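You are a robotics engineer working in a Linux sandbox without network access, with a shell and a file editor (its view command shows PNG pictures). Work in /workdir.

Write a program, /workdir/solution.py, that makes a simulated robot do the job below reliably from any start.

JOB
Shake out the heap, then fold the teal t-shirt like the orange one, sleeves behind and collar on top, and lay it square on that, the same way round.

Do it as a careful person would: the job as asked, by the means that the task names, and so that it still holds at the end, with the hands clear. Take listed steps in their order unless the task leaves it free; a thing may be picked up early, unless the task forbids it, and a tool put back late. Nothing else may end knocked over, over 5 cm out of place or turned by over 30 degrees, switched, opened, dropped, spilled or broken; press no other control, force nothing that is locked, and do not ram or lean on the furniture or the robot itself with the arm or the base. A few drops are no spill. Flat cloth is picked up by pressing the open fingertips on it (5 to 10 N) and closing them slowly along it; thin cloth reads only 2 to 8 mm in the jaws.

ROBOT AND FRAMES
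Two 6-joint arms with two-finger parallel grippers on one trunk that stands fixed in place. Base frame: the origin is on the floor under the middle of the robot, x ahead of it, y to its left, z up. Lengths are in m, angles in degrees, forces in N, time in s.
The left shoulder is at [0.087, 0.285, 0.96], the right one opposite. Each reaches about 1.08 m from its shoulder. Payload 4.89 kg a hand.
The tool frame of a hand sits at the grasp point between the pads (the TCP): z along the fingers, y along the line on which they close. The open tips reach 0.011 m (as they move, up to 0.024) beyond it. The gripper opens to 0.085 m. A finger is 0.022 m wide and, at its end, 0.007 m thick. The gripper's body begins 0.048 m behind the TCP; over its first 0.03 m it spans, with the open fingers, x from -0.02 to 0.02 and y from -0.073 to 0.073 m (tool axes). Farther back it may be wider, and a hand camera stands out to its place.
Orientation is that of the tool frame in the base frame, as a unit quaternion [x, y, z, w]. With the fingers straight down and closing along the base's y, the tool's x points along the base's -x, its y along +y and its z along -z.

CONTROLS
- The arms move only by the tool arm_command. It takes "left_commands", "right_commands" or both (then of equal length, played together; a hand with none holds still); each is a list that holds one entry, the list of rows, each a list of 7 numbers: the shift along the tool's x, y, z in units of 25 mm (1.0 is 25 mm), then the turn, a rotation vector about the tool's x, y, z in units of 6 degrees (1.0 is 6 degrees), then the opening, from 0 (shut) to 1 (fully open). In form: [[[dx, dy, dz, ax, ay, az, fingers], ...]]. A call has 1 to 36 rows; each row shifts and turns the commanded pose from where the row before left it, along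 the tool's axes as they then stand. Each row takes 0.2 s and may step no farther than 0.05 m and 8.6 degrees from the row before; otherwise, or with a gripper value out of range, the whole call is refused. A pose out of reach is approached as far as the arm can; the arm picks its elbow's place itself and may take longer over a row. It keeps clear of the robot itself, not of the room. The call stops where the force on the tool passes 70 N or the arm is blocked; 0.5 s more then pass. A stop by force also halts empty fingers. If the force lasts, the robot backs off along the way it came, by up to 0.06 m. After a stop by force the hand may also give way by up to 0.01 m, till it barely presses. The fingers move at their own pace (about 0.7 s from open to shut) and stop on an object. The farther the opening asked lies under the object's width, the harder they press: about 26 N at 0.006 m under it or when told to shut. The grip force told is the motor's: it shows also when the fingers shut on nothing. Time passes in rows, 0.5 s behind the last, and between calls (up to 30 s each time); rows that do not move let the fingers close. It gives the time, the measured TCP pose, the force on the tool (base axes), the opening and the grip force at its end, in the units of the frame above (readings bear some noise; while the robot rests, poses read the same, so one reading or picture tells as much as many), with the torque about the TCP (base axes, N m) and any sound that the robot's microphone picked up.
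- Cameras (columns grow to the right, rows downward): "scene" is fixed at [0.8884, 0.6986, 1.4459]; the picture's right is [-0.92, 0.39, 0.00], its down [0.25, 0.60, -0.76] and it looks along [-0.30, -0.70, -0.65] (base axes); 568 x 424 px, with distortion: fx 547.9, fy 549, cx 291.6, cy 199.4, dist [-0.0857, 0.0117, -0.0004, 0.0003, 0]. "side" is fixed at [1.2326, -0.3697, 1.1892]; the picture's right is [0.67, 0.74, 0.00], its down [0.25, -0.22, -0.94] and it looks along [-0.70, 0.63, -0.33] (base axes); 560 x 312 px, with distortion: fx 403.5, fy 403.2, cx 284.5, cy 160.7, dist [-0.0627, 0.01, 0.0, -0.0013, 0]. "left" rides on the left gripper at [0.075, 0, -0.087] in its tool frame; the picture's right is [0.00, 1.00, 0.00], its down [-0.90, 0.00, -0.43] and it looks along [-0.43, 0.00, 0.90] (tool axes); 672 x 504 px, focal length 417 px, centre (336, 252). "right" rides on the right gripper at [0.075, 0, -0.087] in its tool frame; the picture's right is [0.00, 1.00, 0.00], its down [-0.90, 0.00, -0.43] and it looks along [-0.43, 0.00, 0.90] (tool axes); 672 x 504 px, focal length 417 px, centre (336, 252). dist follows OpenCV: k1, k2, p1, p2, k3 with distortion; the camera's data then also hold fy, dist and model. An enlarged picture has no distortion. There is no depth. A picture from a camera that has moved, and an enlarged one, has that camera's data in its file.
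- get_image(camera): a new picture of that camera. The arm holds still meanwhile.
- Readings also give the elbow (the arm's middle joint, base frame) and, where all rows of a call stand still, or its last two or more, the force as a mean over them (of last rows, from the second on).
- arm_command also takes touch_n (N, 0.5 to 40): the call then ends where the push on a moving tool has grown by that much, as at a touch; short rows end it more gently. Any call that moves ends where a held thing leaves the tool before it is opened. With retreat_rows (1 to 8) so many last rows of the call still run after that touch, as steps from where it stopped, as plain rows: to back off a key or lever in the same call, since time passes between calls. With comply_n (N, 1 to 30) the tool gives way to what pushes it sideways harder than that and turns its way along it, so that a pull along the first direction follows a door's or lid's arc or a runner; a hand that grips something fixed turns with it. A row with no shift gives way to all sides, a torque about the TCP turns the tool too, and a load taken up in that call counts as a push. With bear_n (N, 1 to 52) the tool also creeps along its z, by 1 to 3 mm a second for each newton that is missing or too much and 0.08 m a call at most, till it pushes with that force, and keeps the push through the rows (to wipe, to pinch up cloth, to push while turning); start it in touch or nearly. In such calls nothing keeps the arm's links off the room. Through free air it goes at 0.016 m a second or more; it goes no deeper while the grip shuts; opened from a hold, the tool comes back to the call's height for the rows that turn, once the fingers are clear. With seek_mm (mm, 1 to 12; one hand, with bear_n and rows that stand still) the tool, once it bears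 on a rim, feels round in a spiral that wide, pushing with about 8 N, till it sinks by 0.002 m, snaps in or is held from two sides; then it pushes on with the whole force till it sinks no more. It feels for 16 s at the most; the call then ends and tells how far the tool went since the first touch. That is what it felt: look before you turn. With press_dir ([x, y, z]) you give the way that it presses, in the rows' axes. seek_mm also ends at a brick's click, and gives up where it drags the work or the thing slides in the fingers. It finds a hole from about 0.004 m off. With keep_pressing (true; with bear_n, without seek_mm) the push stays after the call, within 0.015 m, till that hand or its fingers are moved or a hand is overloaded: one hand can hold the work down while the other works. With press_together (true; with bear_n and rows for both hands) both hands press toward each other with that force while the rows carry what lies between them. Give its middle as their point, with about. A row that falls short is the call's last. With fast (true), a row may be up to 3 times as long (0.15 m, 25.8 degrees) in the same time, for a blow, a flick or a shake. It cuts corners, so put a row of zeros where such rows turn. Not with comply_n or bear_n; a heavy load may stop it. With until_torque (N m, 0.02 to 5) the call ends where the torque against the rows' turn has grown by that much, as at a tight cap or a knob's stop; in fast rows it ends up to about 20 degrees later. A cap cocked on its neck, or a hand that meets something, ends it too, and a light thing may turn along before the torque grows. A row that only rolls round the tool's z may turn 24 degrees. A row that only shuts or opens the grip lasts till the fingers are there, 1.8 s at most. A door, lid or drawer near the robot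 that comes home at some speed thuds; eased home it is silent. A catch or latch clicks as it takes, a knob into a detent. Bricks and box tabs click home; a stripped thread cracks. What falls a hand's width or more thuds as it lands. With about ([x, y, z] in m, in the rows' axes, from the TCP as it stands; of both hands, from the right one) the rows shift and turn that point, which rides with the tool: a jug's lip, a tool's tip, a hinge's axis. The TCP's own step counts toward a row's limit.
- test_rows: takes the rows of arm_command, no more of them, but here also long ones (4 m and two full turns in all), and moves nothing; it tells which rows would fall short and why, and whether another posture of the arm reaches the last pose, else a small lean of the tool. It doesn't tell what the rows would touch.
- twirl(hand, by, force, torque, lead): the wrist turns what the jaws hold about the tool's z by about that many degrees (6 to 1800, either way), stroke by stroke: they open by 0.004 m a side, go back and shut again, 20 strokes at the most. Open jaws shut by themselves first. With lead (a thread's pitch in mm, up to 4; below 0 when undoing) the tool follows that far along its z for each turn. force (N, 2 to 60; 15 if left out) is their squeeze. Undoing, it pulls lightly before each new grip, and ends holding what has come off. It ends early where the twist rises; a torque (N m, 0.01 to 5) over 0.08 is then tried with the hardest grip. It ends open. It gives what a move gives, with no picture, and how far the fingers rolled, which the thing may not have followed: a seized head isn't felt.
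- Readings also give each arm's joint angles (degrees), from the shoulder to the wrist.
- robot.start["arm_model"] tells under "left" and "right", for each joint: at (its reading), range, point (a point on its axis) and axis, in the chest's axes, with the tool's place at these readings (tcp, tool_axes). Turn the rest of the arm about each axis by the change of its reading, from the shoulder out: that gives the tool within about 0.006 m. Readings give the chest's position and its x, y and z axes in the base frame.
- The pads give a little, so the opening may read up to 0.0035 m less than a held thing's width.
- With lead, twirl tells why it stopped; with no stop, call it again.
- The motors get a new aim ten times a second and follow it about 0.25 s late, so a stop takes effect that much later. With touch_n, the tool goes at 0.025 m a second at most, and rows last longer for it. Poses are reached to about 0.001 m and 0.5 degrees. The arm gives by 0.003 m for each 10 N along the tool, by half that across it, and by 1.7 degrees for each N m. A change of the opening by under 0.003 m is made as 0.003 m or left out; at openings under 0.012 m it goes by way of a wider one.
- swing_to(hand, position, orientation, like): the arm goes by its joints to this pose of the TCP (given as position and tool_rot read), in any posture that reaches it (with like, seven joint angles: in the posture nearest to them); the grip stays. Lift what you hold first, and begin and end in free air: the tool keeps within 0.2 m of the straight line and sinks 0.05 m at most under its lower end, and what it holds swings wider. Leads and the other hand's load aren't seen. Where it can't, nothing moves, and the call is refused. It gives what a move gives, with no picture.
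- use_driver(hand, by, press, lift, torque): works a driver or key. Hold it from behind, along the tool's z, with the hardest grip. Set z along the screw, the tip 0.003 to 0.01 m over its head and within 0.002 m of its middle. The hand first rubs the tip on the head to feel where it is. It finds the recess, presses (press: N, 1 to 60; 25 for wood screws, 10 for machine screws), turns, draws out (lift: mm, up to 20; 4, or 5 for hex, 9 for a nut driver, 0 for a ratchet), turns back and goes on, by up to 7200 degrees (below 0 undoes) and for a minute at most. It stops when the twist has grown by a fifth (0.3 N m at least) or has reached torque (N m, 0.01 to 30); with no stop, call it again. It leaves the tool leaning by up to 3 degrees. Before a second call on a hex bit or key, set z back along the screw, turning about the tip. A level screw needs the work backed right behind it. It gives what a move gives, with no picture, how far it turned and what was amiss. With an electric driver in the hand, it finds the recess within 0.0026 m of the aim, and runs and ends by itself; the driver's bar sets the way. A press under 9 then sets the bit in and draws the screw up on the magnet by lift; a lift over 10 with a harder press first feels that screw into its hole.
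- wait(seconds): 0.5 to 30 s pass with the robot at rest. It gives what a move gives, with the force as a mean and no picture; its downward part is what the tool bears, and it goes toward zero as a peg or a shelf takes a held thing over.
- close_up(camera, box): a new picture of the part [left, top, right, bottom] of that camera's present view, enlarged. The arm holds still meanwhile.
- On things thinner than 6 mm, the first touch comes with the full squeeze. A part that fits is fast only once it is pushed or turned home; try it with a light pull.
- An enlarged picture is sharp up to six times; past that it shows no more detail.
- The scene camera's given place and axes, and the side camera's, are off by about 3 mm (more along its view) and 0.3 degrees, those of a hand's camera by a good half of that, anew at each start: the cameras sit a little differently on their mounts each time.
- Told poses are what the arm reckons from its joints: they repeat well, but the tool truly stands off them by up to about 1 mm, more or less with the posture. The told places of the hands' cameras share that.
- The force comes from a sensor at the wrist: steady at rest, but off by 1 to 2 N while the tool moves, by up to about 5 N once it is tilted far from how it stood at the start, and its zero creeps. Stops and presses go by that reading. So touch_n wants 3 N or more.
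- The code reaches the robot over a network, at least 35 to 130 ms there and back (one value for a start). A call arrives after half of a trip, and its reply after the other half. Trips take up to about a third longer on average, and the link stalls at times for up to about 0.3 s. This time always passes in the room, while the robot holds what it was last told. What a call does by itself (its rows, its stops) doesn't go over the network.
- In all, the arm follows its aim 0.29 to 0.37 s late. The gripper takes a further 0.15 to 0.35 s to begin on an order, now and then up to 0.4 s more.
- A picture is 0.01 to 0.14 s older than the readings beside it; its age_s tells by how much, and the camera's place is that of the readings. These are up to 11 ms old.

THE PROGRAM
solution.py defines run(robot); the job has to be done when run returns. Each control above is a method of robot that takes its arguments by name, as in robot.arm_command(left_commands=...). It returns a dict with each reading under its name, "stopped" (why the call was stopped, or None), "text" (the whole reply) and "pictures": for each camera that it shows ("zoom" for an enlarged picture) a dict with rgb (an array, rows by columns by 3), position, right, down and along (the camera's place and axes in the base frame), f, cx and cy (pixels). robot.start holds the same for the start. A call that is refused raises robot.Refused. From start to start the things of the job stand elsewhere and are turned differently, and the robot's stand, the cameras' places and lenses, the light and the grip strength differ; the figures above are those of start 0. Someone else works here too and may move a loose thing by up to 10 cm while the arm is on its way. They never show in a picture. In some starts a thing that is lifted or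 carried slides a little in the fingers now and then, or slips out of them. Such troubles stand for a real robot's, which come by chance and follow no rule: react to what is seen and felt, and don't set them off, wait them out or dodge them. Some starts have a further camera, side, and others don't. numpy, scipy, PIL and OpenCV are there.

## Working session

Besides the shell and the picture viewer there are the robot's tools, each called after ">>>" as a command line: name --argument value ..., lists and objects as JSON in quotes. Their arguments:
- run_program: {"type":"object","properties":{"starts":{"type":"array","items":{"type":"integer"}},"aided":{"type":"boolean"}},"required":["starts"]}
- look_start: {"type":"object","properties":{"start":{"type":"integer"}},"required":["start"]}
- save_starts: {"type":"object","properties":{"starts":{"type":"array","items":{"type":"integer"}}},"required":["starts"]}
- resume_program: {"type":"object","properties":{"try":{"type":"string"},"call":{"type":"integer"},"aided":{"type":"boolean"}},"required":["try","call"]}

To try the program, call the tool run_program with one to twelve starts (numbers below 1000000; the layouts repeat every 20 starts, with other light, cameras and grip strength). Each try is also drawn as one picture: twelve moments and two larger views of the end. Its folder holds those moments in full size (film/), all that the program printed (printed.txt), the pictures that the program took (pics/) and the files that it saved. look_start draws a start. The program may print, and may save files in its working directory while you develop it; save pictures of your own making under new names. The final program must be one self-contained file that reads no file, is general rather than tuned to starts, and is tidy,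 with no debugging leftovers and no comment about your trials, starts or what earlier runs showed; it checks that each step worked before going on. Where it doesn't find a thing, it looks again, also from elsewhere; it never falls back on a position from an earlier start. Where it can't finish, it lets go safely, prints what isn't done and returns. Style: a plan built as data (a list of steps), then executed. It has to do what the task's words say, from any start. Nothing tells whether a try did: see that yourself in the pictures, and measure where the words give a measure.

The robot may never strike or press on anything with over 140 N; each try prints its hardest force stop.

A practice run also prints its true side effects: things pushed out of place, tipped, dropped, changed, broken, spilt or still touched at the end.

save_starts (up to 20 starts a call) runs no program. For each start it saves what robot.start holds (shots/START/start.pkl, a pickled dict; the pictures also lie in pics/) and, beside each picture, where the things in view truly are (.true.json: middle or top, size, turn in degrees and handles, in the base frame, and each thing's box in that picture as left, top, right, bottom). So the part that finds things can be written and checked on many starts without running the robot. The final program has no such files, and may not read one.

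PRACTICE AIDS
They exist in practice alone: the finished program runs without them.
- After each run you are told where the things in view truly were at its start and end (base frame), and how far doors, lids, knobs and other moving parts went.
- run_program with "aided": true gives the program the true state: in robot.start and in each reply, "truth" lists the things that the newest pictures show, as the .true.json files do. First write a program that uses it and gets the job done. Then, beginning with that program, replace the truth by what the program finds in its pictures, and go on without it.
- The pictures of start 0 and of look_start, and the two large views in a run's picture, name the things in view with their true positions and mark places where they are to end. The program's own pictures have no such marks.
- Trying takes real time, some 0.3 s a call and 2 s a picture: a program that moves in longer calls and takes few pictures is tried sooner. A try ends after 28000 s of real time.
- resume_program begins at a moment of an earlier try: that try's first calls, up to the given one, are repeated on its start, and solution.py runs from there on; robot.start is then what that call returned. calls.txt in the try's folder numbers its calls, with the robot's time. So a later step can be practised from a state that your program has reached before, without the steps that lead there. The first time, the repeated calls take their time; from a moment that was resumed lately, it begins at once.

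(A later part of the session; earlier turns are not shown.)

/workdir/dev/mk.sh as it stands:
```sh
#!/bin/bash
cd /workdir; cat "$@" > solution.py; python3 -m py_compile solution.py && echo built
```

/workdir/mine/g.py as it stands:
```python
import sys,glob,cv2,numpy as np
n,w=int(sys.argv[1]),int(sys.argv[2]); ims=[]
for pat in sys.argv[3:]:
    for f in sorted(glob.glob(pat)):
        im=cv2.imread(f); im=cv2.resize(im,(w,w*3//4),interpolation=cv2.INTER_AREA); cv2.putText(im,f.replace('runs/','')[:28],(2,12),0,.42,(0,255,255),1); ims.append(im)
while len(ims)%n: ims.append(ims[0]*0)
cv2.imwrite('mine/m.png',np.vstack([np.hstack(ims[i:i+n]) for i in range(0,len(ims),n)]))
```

>>> run_program --starts '[9]' --aided true

```text
start 9: the program ran to its end; ended at 34 s after 18 calls; force stops 0; side effects: none; picture: runs/017_start9/film.png
truly, at the start (base frame, m): teal t-shirt middle [0.799, 0.24, 0.775], its own corners (two of the hem, then the upper outer ends) [[0.718, 0.245, 0.742], [0.794, 0.263, 0.741], [0.816, 0.142, 0.741], [0.738, 0.313, 0.744]], the middle of its top edge [0.89, 0.187, 0.741], 17% lying open; green lead plug middle [0.633, -0.169, 0.746], turned -1.0 degrees; white lead plug middle [0.669, -0.219, 0.746], turned -1.0 degrees; folded orange t-shirt middle [0.79, 0.661, 0.775], turned -99.0 degrees; red lead plug middle [0.705, -0.239, 0.746], turned -1.0 degrees; folded grey t-shirt middle [0.794, 0.664, 0.754], turned -101.0 degrees; laundry tray middle [0.795, 0.661, 0.746], turned -100.0 degrees; blue lead plug middle [0.777, -0.269, 0.746], turned -1.0 degrees; black lead plug middle [0.741, -0.329, 0.746], turned -1.0 degrees
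truly, at the end (base frame, m): teal t-shirt middle [0.799, 0.24, 0.775], its own corners (two of the hem, then the upper outer ends) [[0.718, 0.245, 0.742], [0.794, 0.263, 0.741], [0.816, 0.142, 0.741], [0.738, 0.313, 0.744]], the middle of its top edge [0.89, 0.187, 0.741], 17% lying open; green lead plug middle [0.633, -0.169, 0.746], turned -1.0 degrees; white lead plug middle [0.669, -0.219, 0.746], turned -1.0 degrees; red lead plug middle [0.705, -0.239, 0.746], turned -1.0 degrees; blue lead plug middle [0.777, -0.269, 0.746], turned -1.0 degrees; black lead plug middle [0.741, -0.329, 0.746], turned -1.0 degrees
```

```bash
cd /workdir; cut -c1-260 runs/017_start9/log.txt; python3 mine/g.py 4 390 'runs/017_start9/c0*.png'
```

```text
1 2.7/3 _run_code.run | L 655,160,1316 o85.3 F0,1,0 | R 550,-200,1000 o85.3 F0,0,0 
    hang 0.172 0.075
2 6.8/8 run.lay_on_pile | L 523,56,749 o85.3 F-1,-4,-1 | R 522,-96,750 o85.3 F1,-2,1 
3 run.lay_on_pile PIC left [[[0.718, 0.245, 0.742], [0.794, 0.263, 0.741], [0.816, 0.142, 0.741], [0.738, 0.313, 0.744]], [0.89, 0.187, 0.741], 0.868, 0.17]
4 run.lay_on_pile PIC right [[[0.718, 0.245, 0.742], [0.794, 0.263, 0.741], [0.816, 0.142, 0.741], [0.738, 0.313, 0.744]], [0.89, 0.187, 0.741], 0.868, 0.17]
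5 9.0/14 lay_on_pile.both | L 562,59,781 o50.0 F0,-4,-1 | R 561,-99,781 o50.0 F1,-2,1 
6 11.5/17 run.lay_on_pile | L 580,60,782 o0.0 F-1,-4,-1 | R 581,-100,781 o0.0 F1,-2,1 
7 run.lay_on_pile PIC left [[[0.718, 0.245, 0.742], [0.794, 0.263, 0.741], [0.816, 0.142, 0.741], [0.738, 0.313, 0.744]], [0.89, 0.187, 0.741], 0.868, 0.17]
8 run.lay_on_pile PIC right [[[0.718, 0.245, 0.742], [0.794, 0.263, 0.741], [0.816, 0.142, 0.741], [0.738, 0.313, 0.744]], [0.89, 0.187, 0.741], 0.868, 0.17]
9 14.7/24 carry.both | L 672,64,1023 o0.0 F0,0,-1 | R 671,-103,1023 o0.0 F0,0,0 
10 run.lay_on_pile PIC scene [[[0.718, 0.245, 0.742], [0.794, 0.263, 0.741], [0.816, 0.142, 0.741], [0.738, 0.313, 0.744]], [0.89, 0.187, 0.741], 0.868, 0.17]
11 17.9/30 carry.both | L 625,314,1074 o0.0 F0,-1,0 | R 632,148,1074 o0.0 F0,0,-1 
12 run.lay_on_pile PIC scene [[[0.718, 0.245, 0.742], [0.794, 0.263, 0.741], [0.816, 0.142, 0.741], [0.738, 0.313, 0.744]], [0.89, 0.187, 0.741], 0.868, 0.17]
13 21.4/36 carry.both | L 794,320,891 o0.0 F-1,0,0 | R 800,150,889 o0.0 F-1,0,0 
14 run.lay_on_pile PIC scene [[[0.718, 0.245, 0.742], [0.794, 0.263, 0.741], [0.816, 0.142, 0.741], [0.738, 0.313, 0.744]], [0.89, 0.187, 0.741], 0.868, 0.17]
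15 23.9/40 lay_on_pile.let_go | L 845,322,940 o40.0 F-2,1,0 | R 850,152,940 o40.0 F0,0,0 
16 26.2/43 come_down.<lambda> | L 776,240,897 o78.1 F0,0,0 | R 644,196,899 o78.1 F0,-1,1 
17 33.0/51 turn_to_edge.<lambda> | L 663,46,898 o78.1 F0,0,0 | R 705,-86,899 o78.1 F0,0,0 
18 34.3/54 turn_to_edge.<lambda> | L 663,46,989 o85.3 F0,-1,-1 | R 706,-86,989 o85.0 F0,0,-1 
```

View /workdir/mine/m.png

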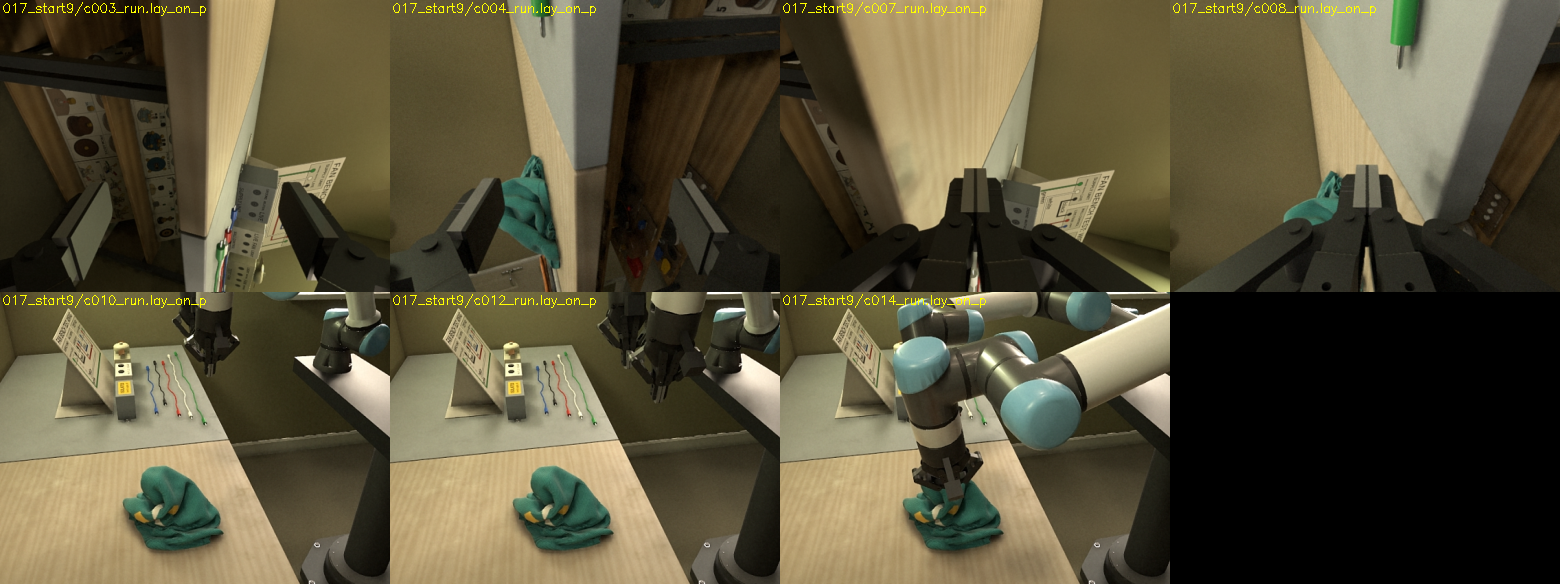

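```bash
cd /workdir && dev/mk.sh dev/core.py dev/job.py dev/hooks.py dev/e11.py; python3 mine/t11.py 7 | grep -i "!!\|trace\|TROUBLE\|error"; python3 mine/t11.py 7 | tail -1
```

```text
built
   !! jump left 5 [0.655 0.16  1.315] [  1.  18. -40. -29.  -1.  16.]
   !! jump left 5 [0.655 0.16  1.315] [  1.  18. -41. -29.  -1.  16.]
   !! arms near 4 0.04 (5, 3) [ 0.78 -0.08  0.85] [ 0.64 -0.09  0.85]
   !! arms near 5 0.04 (5, 3) [ 0.78 -0.08  0.85] [ 0.64 -0.09  0.85]
   !! arms near 6 0.04 (5, 3) [ 0.78 -0.08  0.83] [ 0.64 -0.09  0.83]
   !! arms near 7 0.04 (5, 3) [ 0.78 -0.08  0.81] [ 0.64 -0.09  0.81]
   !! arms near 8 0.04 (5, 3) [ 0.78 -0.08  0.79] [ 0.64 -0.09  0.79]
   !! arms near 9 0.04 (5, 3) [ 0.78 -0.08  0.77] [ 0.64 -0.09  0.77]
   !! arms near 0 0.04 (5, 3) [ 0.78 -0.08  0.77] [ 0.64 -0.09  0.77]
   !! arms near 1 0.04 (5, 3) [ 0.78 -0.08  0.77] [ 0.64 -0.09  0.77]
   !! arms near 2 0.04 (5, 3) [ 0.78 -0.08  0.77] [ 0.64 -0.09  0.77]
   !! arms near 3 0.04 (5, 3) [ 0.78 -0.08  0.77] [ 0.64 -0.09  0.77]
   !! arms near 4 0.04 (5, 3) [ 0.78 -0.08  0.77] [ 0.64 -0.09  0.77]
   !! arms near 5 0.04 (5, 3) [ 0.78 -0.08  0.77] [ 0.64 -0.09  0.77]
   !! arms near 6 0.04 (5, 3) [ 0.78 -0.08  0.77] [ 0.64 -0.09  0.77]
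   !! arms near 7 0.04 (5, 3) [ 0.78 -0.08  0.77] [ 0.64 -0.09  0.77]
   !! arms near 8 0.04 (5, 3) [ 0.78 -0.08  0.77] [ 0.64 -0.09  0.77]
   !! arms near 9 0.04 (5, 3) [ 0.78 -0.08  0.77] [ 0.64 -0.09  0.77]
   !! arms near 10 0.04 (5, 3) [ 0.78 -0.08  0.77] [ 0.64 -0.09  0.77]
   !! arms near 11 0.04 (5, 3) [ 0.78 -0.08  0.77] [ 0.64 -0.09  0.77]
   !! arms near 0 0.04 (5, 3) [ 0.78 -0.07  0.8 ] [ 0.64 -0.08  0.8 ]
   !! arms near 1 0.041 (5, 3) [ 0.78 -0.07  0.82] [ 0.64 -0.07  0.82]
   !! arms near 2 0.041 (5, 3) [ 0.78 -0.04  0.85] [ 0.64 -0.05  0.85]
   !! arms near 3 0.041 (5, 3) [ 0.78 -0.02  0.87] [ 0.64 -0.03  0.87]
   !! arms near 4 0.042 (5, 3) [0.78 0.01 0.88] [0.64 0.01 0.88]
   !! arms near 5 0.042 (5, 3) [0.78 0.04 0.9 ] [0.64 0.04 0.9 ]
   !! arms near 6 0.042 (5, 3) [0.78 0.07 0.9 ] [0.64 0.07 0.9 ]
   !! arms near 7 0.043 (5, 3) [0.78 0.1  0.91] [0.64 0.09 0.9 ]
   !! arms near 8 0.043 (5, 3) [0.78 0.12 0.91] [0.64 0.12 0.91]
   !! arms near 9 0.043 (5, 3) [0.78 0.15 0.91] [0.64 0.15 0.91]
   !! arms near 10 0.043 (5, 3) [0.78 0.17 0.9 ] [0.64 0.17 0.9 ]
   !! arms near 11 0.044 (5, 3) [0.78 0.2  0.9 ] [0.64 0.2  0.9 ]
   !! arms near 12 0.044 (5, 3) [0.78 0.23 0.89] [0.64 0.23 0.89]
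   !! arms near 13 0.044 (5, 3) [0.78 0.27 0.88] [0.64 0.27 0.87]
98 return_pile.side_view PIC left 
```

>>> run_program --starts '[2,9,15,11,14,7,19,4,8,10,17,18]' --aided true

```text
start 2: the program ran to its end; ended at 330 s after 142 calls; force stops 0; side effects: te tray was pushed out of place; te tee is still touched; picture: runs/018_start2/film.png
truly, at the start (base frame, m): teal t-shirt middle [0.799, 0.24, 0.775], its own corners (two of the hem, then the upper outer ends) [[0.718, 0.245, 0.742], [0.794, 0.263, 0.741], [0.816, 0.142, 0.741], [0.738, 0.313, 0.744]], the middle of its top edge [0.89, 0.187, 0.741], 17% lying open; green lead plug middle [0.633, -0.169, 0.746], turned -1.0 degrees; white lead plug middle [0.669, -0.219, 0.746], turned -1.0 degrees; red lead plug middle [0.705, -0.239, 0.746], turned -1.0 degrees; blue lead plug middle [0.777, -0.269, 0.746], turned -1.0 degrees; folded orange t-shirt middle [0.767, 0.633, 0.775], turned -78.0 degrees; black lead plug middle [0.741, -0.329, 0.746], turned -1.0 degrees; folded grey t-shirt middle [0.77, 0.637, 0.754], turned -80.0 degrees; laundry tray middle [0.771, 0.634, 0.746], turned -79.0 degrees
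truly, at the end (base frame, m): teal t-shirt middle [0.662, -0.007, 0.909], its own corners (two of the hem, then the upper outer ends) [[0.652, 0.021, 1.03], [0.669, -0.033, 0.999], [0.657, 0.04, 0.943], [0.658, -0.03, 0.911]], the middle of its top edge [0.634, -0.007, 1.015], 7% lying open; green lead plug middle [0.657, -0.169, 0.746], turned 178.0 degrees; white lead plug middle [0.669, -0.219, 0.746], turned -1.0 degrees; folded orange t-shirt middle [0.749, 0.238, 0.775], turned -87.0 degrees; red lead plug middle [0.705, -0.239, 0.746], turned -1.0 degrees; folded grey t-shirt middle [0.752, 0.242, 0.754], turned -89.0 degrees; laundry tray middle [0.753, 0.239, 0.746], turned -88.0 degrees; blue lead plug middle [0.777, -0.269, 0.746], turned -1.0 degrees; black lead plug middle [0.741, -0.329, 0.746], turned -1.0 degrees

start 9: the program ran to its end; ended at 249 s after 106 calls; force stops 0; side effects: none; picture: runs/018_start9/film.png
truly, at the start (base frame, m): teal t-shirt middle [0.799, 0.24, 0.775], its own corners (two of the hem, then the upper outer ends) [[0.718, 0.245, 0.742], [0.794, 0.263, 0.741], [0.816, 0.142, 0.741], [0.738, 0.313, 0.744]], the middle of its top edge [0.89, 0.187, 0.741], 17% lying open; green lead plug middle [0.633, -0.169, 0.746], turned -1.0 degrees; white lead plug middle [0.669, -0.219, 0.746], turned -1.0 degrees; folded orange t-shirt middle [0.79, 0.661, 0.775], turned -99.0 degrees; red lead plug middle [0.705, -0.239, 0.746], turned -1.0 degrees; folded grey t-shirt middle [0.794, 0.664, 0.754], turned -101.0 degrees; laundry tray middle [0.795, 0.661, 0.746], turned -100.0 degrees; blue lead plug middle [0.777, -0.269, 0.746], turned -1.0 degrees; black lead plug middle [0.741, -0.329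, 0.746], turned -1.0 degrees
truly, at the end (base frame, m): teal t-shirt middle [0.745, 0.699, 0.805], its own corners (two of the hem, then the upper outer ends) [[0.879, 0.679, 0.796], [0.863, 0.596, 0.798], [0.768, 0.717, 0.818], [0.773, 0.682, 0.791]], the middle of its top edge [0.804, 0.753, 0.82], 26% lying open; folded orange t-shirt middle [0.791, 0.661, 0.775], turned -99.0 degrees; green lead plug middle [0.633, -0.169, 0.746], turned -1.0 degrees; folded grey t-shirt middle [0.795, 0.664, 0.754], turned -101.0 degrees; white lead plug middle [0.669, -0.219, 0.746], turned -1.0 degrees; laundry tray middle [0.795, 0.661, 0.746], turned -100.0 degrees; red lead plug middle [0.705, -0.239, 0.746], turned -1.0 degrees; black lead plug middle [0.741, -0.329, 0.746], turned -1.0 degrees; blue lead plug middle [0.777, -0.269, 0.746], turned -1.0 degrees

start 15: the program ran to its end; ended at 331 s after 123 calls; force stops 0; side effects: none; picture: runs/018_start15/film.png
truly, at the start (base frame, m): teal t-shirt middle [0.799, 0.24, 0.775], its own corners (two of the hem, then the upper outer ends) [[0.718, 0.245, 0.742], [0.794, 0.263, 0.741], [0.816, 0.142, 0.741], [0.738, 0.313, 0.744]], the middle of its top edge [0.89, 0.187, 0.741], 17% lying open; green lead plug middle [0.633, -0.169, 0.746], turned -1.0 degrees; white lead plug middle [0.669, -0.219, 0.746], turned -1.0 degrees; red lead plug middle [0.705, -0.239, 0.746], turned -1.0 degrees; folded orange t-shirt middle [0.787, 0.584, 0.775], turned -100.0 degrees; blue lead plug middle [0.777, -0.269, 0.746], turned -1.0 degrees; black lead plug middle [0.741, -0.329, 0.746], turned -1.0 degrees; folded grey t-shirt middle [0.791, 0.587, 0.754], turned -102.0 degrees
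truly, at the end (base frame, m): teal t-shirt middle [0.665, -0.013, 0.751], its own corners (two of the hem, then the upper outer ends) [[0.557, 0.046, 0.726], [0.549, -0.043, 0.743], [0.632, 0.038, 0.745], [0.616, 0.009, 0.759]], the middle of its top edge [0.561, -0.004, 0.721], 26% lying open; folded grey t-shirt middle [0.791, 0.587, 0.754], turned -102.0 degrees; laundry tray middle [0.791, 0.584, 0.746], turned -101.0 degrees; folded orange t-shirt middle [0.787, 0.584, 0.775], turned -100.0 degrees; green lead plug middle [0.633, -0.169, 0.746], turned -1.0 degrees; white lead plug middle [0.669, -0.219, 0.746], turned -1.0 degrees; red lead plug middle [0.705, -0.239, 0.746], turned -1.0 degrees; black lead plug middle [0.741, -0.329, 0.746], turned -1.0 degrees; blue lead plug middle [0.777, -0.269, 0.746], turned -1.0 degrees

start 11: the program ran to its end; ended at 246 s after 98 calls; force stops 0; side effects: none; picture: runs/018_start11/film.png
truly, at the start (base frame, m): teal t-shirt middle [0.799, 0.24, 0.775], its own corners (two of the hem, then the upper outer ends) [[0.718, 0.245, 0.742], [0.794, 0.263, 0.741], [0.816, 0.142, 0.741], [0.738, 0.313, 0.744]], the middle of its top edge [0.89, 0.187, 0.741], 17% lying open; green lead plug middle [0.633, -0.169, 0.746], turned -1.0 degrees; white lead plug middle [0.669, -0.219, 0.746], turned -1.0 degrees; red lead plug middle [0.705, -0.239, 0.746], turned -1.0 degrees; folded orange t-shirt middle [0.786, 0.628, 0.775], turned -103.0 degrees; folded grey t-shirt middle [0.79, 0.631, 0.754], turned -105.0 degrees; laundry tray middle [0.79, 0.628, 0.746], turned -104.0 degrees; blue lead plug middle [0.777, -0.269, 0.746], turned -1.0 degrees; black lead plug middle [0.741,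 -0.329, 0.746], turned -1.0 degrees
truly, at the end (base frame, m): teal t-shirt middle [0.758, 0.646, 0.801], its own corners (two of the hem, then the upper outer ends) [[0.879, 0.664, 0.8], [0.853, 0.579, 0.8], [0.778, 0.67, 0.805], [0.747, 0.622, 0.795]], the middle of its top edge [0.865, 0.61, 0.791], 27% lying open; folded orange t-shirt middle [0.788, 0.63, 0.775], turned -103.0 degrees; green lead plug middle [0.633, -0.169, 0.746], turned -1.0 degrees; folded grey t-shirt middle [0.792, 0.633, 0.754], turned -105.0 degrees; laundry tray middle [0.792, 0.63, 0.746], turned -104.0 degrees; white lead plug middle [0.669, -0.219, 0.746], turned -1.0 degrees; red lead plug middle [0.705, -0.239, 0.746], turned -1.0 degrees; black lead plug middle [0.741, -0.329, 0.746], turned -1.0 degrees; blue lead plug middle [0.777, -0.269, 0.746], turned -1.0 degrees

start 14: the program ran to its end; ended at 243 s after 98 calls; force stops 0; side effects: none; picture: runs/018_start14/film.png
truly, at the start (base frame, m): teal t-shirt middle [0.799, 0.24, 0.775], its own corners (two of the hem, then the upper outer ends) [[0.718, 0.245, 0.742], [0.794, 0.263, 0.741], [0.816, 0.142, 0.741], [0.738, 0.313, 0.744]], the middle of its top edge [0.89, 0.187, 0.741], 17% lying open; green lead plug middle [0.633, -0.169, 0.746], turned -1.0 degrees; white lead plug middle [0.669, -0.219, 0.746], turned -1.0 degrees; red lead plug middle [0.705, -0.239, 0.746], turned -1.0 degrees; folded orange t-shirt middle [0.786, 0.61, 0.775], turned -78.0 degrees; folded grey t-shirt middle [0.788, 0.614, 0.754], turned -79.0 degrees; laundry tray middle [0.789, 0.612, 0.746], turned -79.0 degrees; blue lead plug middle [0.777, -0.269, 0.746], turned -1.0 degrees; black lead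 plug middle [0.741, -0.329, 0.746], turned -1.0 degrees
truly, at the end (base frame, m): teal t-shirt middle [0.719, 0.497, 0.781], its own corners (two of the hem, then the upper outer ends) [[0.844, 0.676, 0.8], [0.859, 0.601, 0.802], [0.657, 0.44, 0.754], [0.714, 0.409, 0.751]], the middle of its top edge [0.632, 0.36, 0.742], 33% lying open; folded orange t-shirt middle [0.778, 0.61, 0.775], turned -77.0 degrees; green lead plug middle [0.633, -0.169, 0.746], turned -1.0 degrees; folded grey t-shirt middle [0.78, 0.614, 0.754], turned -78.0 degrees; laundry tray middle [0.782, 0.611, 0.746], turned -78.0 degrees; white lead plug middle [0.669, -0.219, 0.746], turned -1.0 degrees; red lead plug middle [0.705, -0.239, 0.746], turned -1.0 degrees; black lead plug middle [0.741, -0.329, 0.746], turned -1.0 degrees; blue lead plug middle [0.777, -0.269, 0.746], turned -1.0 degrees

start 7: the program ran to its end; ended at 320 s after 124 calls; force stops 0; side effects: none; picture: runs/018_start7/film.png
truly, at the start (base frame, m): teal t-shirt middle [0.799, 0.24, 0.775], its own corners (two of the hem, then the upper outer ends) [[0.718, 0.245, 0.742], [0.794, 0.263, 0.741], [0.816, 0.142, 0.741], [0.738, 0.313, 0.744]], the middle of its top edge [0.89, 0.188, 0.741], 17% lying open; green lead plug middle [0.633, -0.169, 0.746], turned -1.0 degrees; white lead plug middle [0.669, -0.219, 0.746], turned -1.0 degrees; red lead plug middle [0.705, -0.239, 0.746], turned -1.0 degrees; blue lead plug middle [0.777, -0.269, 0.746], turned -1.0 degrees; black lead plug middle [0.741, -0.329, 0.746], turned -1.0 degrees; folded orange t-shirt middle [0.788, 0.628, 0.775], turned -116.0 degrees; folded grey t-shirt middle [0.792, 0.63, 0.754], turned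 -118.0 degrees; laundry tray middle [0.792, 0.627, 0.746], turned -117.0 degrees
truly, at the end (base frame, m): teal t-shirt middle [0.776, 0.629, 0.8], its own corners (two of the hem, then the upper outer ends) [[0.911, 0.619, 0.8], [0.852, 0.544, 0.797], [0.786, 0.655, 0.802], [0.796, 0.625, 0.792]], the middle of its top edge [0.871, 0.591, 0.807], 27% lying open; folded orange t-shirt middle [0.791, 0.627, 0.775], turned -117.0 degrees; green lead plug middle [0.633, -0.169, 0.746], turned -1.0 degrees; folded grey t-shirt middle [0.796, 0.629, 0.754], turned -118.0 degrees; white lead plug middle [0.669, -0.219, 0.746], turned -1.0 degrees; laundry tray middle [0.795, 0.626, 0.746], turned -117.0 degrees; red lead plug middle [0.705, -0.239, 0.746], turned -1.0 degrees; black lead plug middle [0.741, -0.329, 0.746], turned -1.0 degrees; blue lead plug middle [0.777, -0.269, 0.746], turned -1.0 degrees

start 19: the program ran to its end; ended at 259 s after 106 calls; force stops 0; side effects: none; picture: runs/018_start19/film.png
truly, at the start (base frame, m): teal t-shirt middle [0.799, 0.24, 0.775], its own corners (two of the hem, then the upper outer ends) [[0.718, 0.245, 0.742], [0.794, 0.263, 0.741], [0.816, 0.142, 0.741], [0.738, 0.313, 0.744]], the middle of its top edge [0.89, 0.187, 0.741], 17% lying open; green lead plug middle [0.633, -0.169, 0.746], turned -1.0 degrees; folded orange t-shirt middle [0.803, 0.536, 0.775], turned -62.0 degrees; white lead plug middle [0.669, -0.219, 0.746], turned -1.0 degrees; folded grey t-shirt middle [0.804, 0.541, 0.754], turned -63.0 degrees; laundry tray middle [0.806, 0.538, 0.746], turned -63.0 degrees; red lead plug middle [0.705, -0.239, 0.746], turned -1.0 degrees; blue lead plug middle [0.777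, -0.269, 0.746], turned -1.0 degrees; black lead plug middle [0.741, -0.329, 0.746], turned -1.0 degrees
truly, at the end (base frame, m): teal t-shirt middle [0.774, 0.522, 0.798], its own corners (two of the hem, then the upper outer ends) [[0.853, 0.617, 0.795], [0.892, 0.546, 0.793], [0.794, 0.572, 0.8], [0.778, 0.53, 0.793]], the middle of its top edge [0.883, 0.569, 0.793], 28% lying open; folded orange t-shirt middle [0.793, 0.532, 0.775], turned -62.0 degrees; folded grey t-shirt middle [0.794, 0.536, 0.754], turned -64.0 degrees; green lead plug middle [0.633, -0.169, 0.746], turned -1.0 degrees; laundry tray middle [0.796, 0.534, 0.746], turned -63.0 degrees; white lead plug middle [0.669, -0.219, 0.746], turned -1.0 degrees; red lead plug middle [0.705, -0.239, 0.746], turned -1.0 degrees; black lead plug middle [0.741, -0.329, 0.746], turned -1.0 degrees; blue lead plug middle [0.777, -0.269, 0.746], turned -1.0 degrees

start 4: the program ran to its end; ended at 205 s after 89 calls; force stops 0; side effects: none; picture: runs/018_start4/film.png
truly, at the start (base frame, m): teal t-shirt middle [0.781, 0.22, 0.775], its own corners (two of the hem, then the upper outer ends) [[0.862, 0.215, 0.742], [0.786, 0.197, 0.741], [0.764, 0.318, 0.741], [0.842, 0.147, 0.744]], the middle of its top edge [0.69, 0.273, 0.741], 17% lying open; green lead plug middle [0.633, -0.169, 0.746], turned -1.0 degrees; white lead plug middle [0.669, -0.219, 0.746], turned -1.0 degrees; red lead plug middle [0.705, -0.239, 0.746], turned -1.0 degrees; folded orange t-shirt middle [0.794, 0.573, 0.775], turned -110.0 degrees; folded grey t-shirt middle [0.798, 0.576, 0.754], turned -111.0 degrees; laundry tray middle [0.798, 0.573, 0.746], turned -110.0 degrees; blue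 lead plug middle [0.777, -0.269, 0.746], turned -1.0 degrees
truly, at the end (base frame, m): teal t-shirt middle [0.76, 0.613, 0.805], its own corners (two of the hem, then the upper outer ends) [[0.862, 0.579, 0.787], [0.802, 0.702, 0.753], [0.714, 0.579, 0.823], [0.755, 0.615, 0.82]], the middle of its top edge [0.854, 0.55, 0.789], 26% lying open; folded orange t-shirt middle [0.796, 0.575, 0.775], turned -109.0 degrees; green lead plug middle [0.633, -0.169, 0.746], turned -1.0 degrees; folded grey t-shirt middle [0.8, 0.578, 0.754], turned -111.0 degrees; white lead plug middle [0.669, -0.219, 0.746], turned -1.0 degrees; laundry tray middle [0.8, 0.575, 0.746], turned -110.0 degrees; red lead plug middle [0.705, -0.239, 0.746], turned -1.0 degrees; black lead plug middle [0.741, -0.329, 0.746], turned -1.0 degrees; blue lead plug middle [0.777, -0.269, 0.746], turned -1.0 degrees

start 8: the program ran to its end; ended at 333 s after 153 calls; force stops 0; side effects: none; picture: runs/018_start8/film.png
truly, at the start (base frame, m): teal t-shirt middle [0.781, 0.22, 0.775], its own corners (two of the hem, then the upper outer ends) [[0.862, 0.215, 0.742], [0.786, 0.197, 0.741], [0.764, 0.318, 0.741], [0.842, 0.147, 0.744]], the middle of its top edge [0.69, 0.273, 0.741], 17% lying open; green lead plug middle [0.633, -0.169, 0.746], turned -1.0 degrees; white lead plug middle [0.669, -0.219, 0.746], turned -1.0 degrees; red lead plug middle [0.705, -0.239, 0.746], turned -1.0 degrees; blue lead plug middle [0.777, -0.269, 0.746], turned -1.0 degrees; folded orange t-shirt middle [0.805, 0.593, 0.775], turned -82.0 degrees; black lead plug middle [0.741, -0.329, 0.746], turned -1.0 degrees; folded grey t-shirt middle [0.808, 0.597, 0.754],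 turned -83.0 degrees; laundry tray middle [0.809, 0.594, 0.746], turned -83.0 degrees
truly, at the end (base frame, m): teal t-shirt middle [0.789, 0.599, 0.8], its own corners (two of the hem, then the upper outer ends) [[0.91, 0.643, 0.806], [0.909, 0.573, 0.803], [0.812, 0.645, 0.804], [0.788, 0.61, 0.796]], the middle of its top edge [0.896, 0.611, 0.806], 26% lying open; folded orange t-shirt middle [0.802, 0.595, 0.775], turned -81.0 degrees; folded grey t-shirt middle [0.805, 0.599, 0.754], turned -82.0 degrees; laundry tray middle [0.806, 0.597, 0.746], turned -82.0 degrees; green lead plug middle [0.633, -0.169, 0.746], turned -1.0 degrees; white lead plug middle [0.669, -0.219, 0.746], turned -1.0 degrees; red lead plug middle [0.705, -0.239, 0.746], turned -1.0 degrees; black lead plug middle [0.741, -0.329, 0.746], turned -1.0 degrees; blue lead plug middle [0.777, -0.269, 0.746], turned -1.0 degrees

start 10: the program ran to its end; ended at 333 s after 163 calls; force stops 0; side effects: te tee is still touched; picture: runs/018_start10/film.png
truly, at the start (base frame, m): teal t-shirt middle [0.781, 0.22, 0.775], its own corners (two of the hem, then the upper outer ends) [[0.862, 0.215, 0.742], [0.786, 0.197, 0.741], [0.764, 0.318, 0.741], [0.842, 0.147, 0.744]], the middle of its top edge [0.69, 0.273, 0.741], 17% lying open; green lead plug middle [0.633, -0.169, 0.746], turned -1.0 degrees; white lead plug middle [0.669, -0.219, 0.746], turned -1.0 degrees; red lead plug middle [0.705, -0.239, 0.746], turned -1.0 degrees; blue lead plug middle [0.777, -0.269, 0.746], turned -1.0 degrees; black lead plug middle [0.741, -0.329, 0.746], turned -1.0 degrees
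truly, at the end (base frame, m): teal t-shirt middle [0.824, 0.118, 1.051], its own corners (two of the hem, then the upper outer ends) [[0.842, -0.142, 1.177], [0.816, -0.12, 0.881], [0.794, 0.208, 0.795], [0.852, 0.277, 1.197]], the middle of its top edge [0.824, 0.315, 1.038], 11% lying open

start 17: the program ran to its end; ended at 196 s after 89 calls; force stops 0; side effects: none; picture: runs/018_start17/film.png
truly, at the start (base frame, m): teal t-shirt middle [0.781, 0.22, 0.775], its own corners (two of the hem, then the upper outer ends) [[0.862, 0.215, 0.742], [0.786, 0.197, 0.741], [0.764, 0.318, 0.741], [0.842, 0.147, 0.744]], the middle of its top edge [0.69, 0.273, 0.741], 17% lying open; folded orange t-shirt middle [0.788, 0.551, 0.775], turned -103.0 degrees; green lead plug middle [0.633, -0.169, 0.746], turned -1.0 degrees; folded grey t-shirt middle [0.792, 0.554, 0.754], turned -105.0 degrees; laundry tray middle [0.792, 0.551, 0.746], turned -104.0 degrees; white lead plug middle [0.669, -0.219, 0.746], turned -1.0 degrees; red lead plug middle [0.705, -0.239, 0.746], turned -1.0 degrees
truly, at the end (base frame, m): teal t-shirt middle [0.76, 0.567, 0.8], its own corners (two of the hem, then the upper outer ends) [[0.9, 0.553, 0.798], [0.869, 0.48, 0.803], [0.75, 0.598, 0.818], [0.753, 0.567, 0.794]], the middle of its top edge [0.856, 0.535, 0.791], 28% lying open; folded orange t-shirt middle [0.787, 0.556, 0.775], turned -103.0 degrees; green lead plug middle [0.633, -0.169, 0.746], turned -1.0 degrees; folded grey t-shirt middle [0.792, 0.559, 0.754], turned -104.0 degrees; white lead plug middle [0.669, -0.219, 0.746], turned -1.0 degrees; laundry tray middle [0.792, 0.555, 0.746], turned -104.0 degrees; red lead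 plug middle [0.705, -0.239, 0.746], turned -1.0 degrees; black lead plug middle [0.741, -0.329, 0.746], turned -1.0 degrees; blue lead plug middle [0.777, -0.269, 0.746], turned -1.0 degrees

start 18: the program ran to its end; ended at 265 s after 107 calls; force stops 0; side effects: none; picture: runs/018_start18/film.png
truly, at the start (base frame, m): teal t-shirt middle [0.781, 0.22, 0.775], its own corners (two of the hem, then the upper outer ends) [[0.862, 0.215, 0.742], [0.786, 0.197, 0.741], [0.764, 0.318, 0.741], [0.842, 0.147, 0.744]], the middle of its top edge [0.69, 0.273, 0.741], 17% lying open; folded orange t-shirt middle [0.785, 0.611, 0.775], turned -108.0 degrees; green lead plug middle [0.633, -0.169, 0.746], turned -1.0 degrees; folded grey t-shirt middle [0.79, 0.614, 0.754], turned -110.0 degrees; laundry tray middle [0.789, 0.611, 0.746], turned -109.0 degrees; white lead plug middle [0.669, -0.219, 0.746], turned -1.0 degrees; red lead plug middle [0.705, -0.239, 0.746], turned -1.0 degrees; blue lead plug middle [0.777, -0.269, 0.746], turned -1.0 degrees; black lead plug middle [0.741, -0.329, 0.746], turned -1.0 degrees
truly, at the end (base frame, m): teal t-shirt middle [0.764, 0.619, 0.8], its own corners (two of the hem, then the upper outer ends) [[0.899, 0.614, 0.8], [0.825, 0.547, 0.798], [0.807, 0.652, 0.803], [0.748, 0.606, 0.792]], the middle of its top edge [0.872, 0.582, 0.799], 27% lying open; folded orange t-shirt middle [0.783, 0.613, 0.775], turned -108.0 degrees; folded grey t-shirt middle [0.788, 0.616, 0.754], turned -110.0 degrees; laundry tray middle [0.787, 0.612, 0.746], turned -109.0 degrees; white lead plug middle [0.691, -0.22, 0.746], turned 178.0 degrees; green lead plug middle [0.691, -0.174, 0.746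], turned 169.0 degrees; red lead plug middle [0.705, -0.239, 0.746], turned -1.0 degrees; black lead plug middle [0.741, -0.329, 0.746], turned -1.0 degrees; blue lead plug middle [0.777, -0.269, 0.746], turned -1.0 degrees
```

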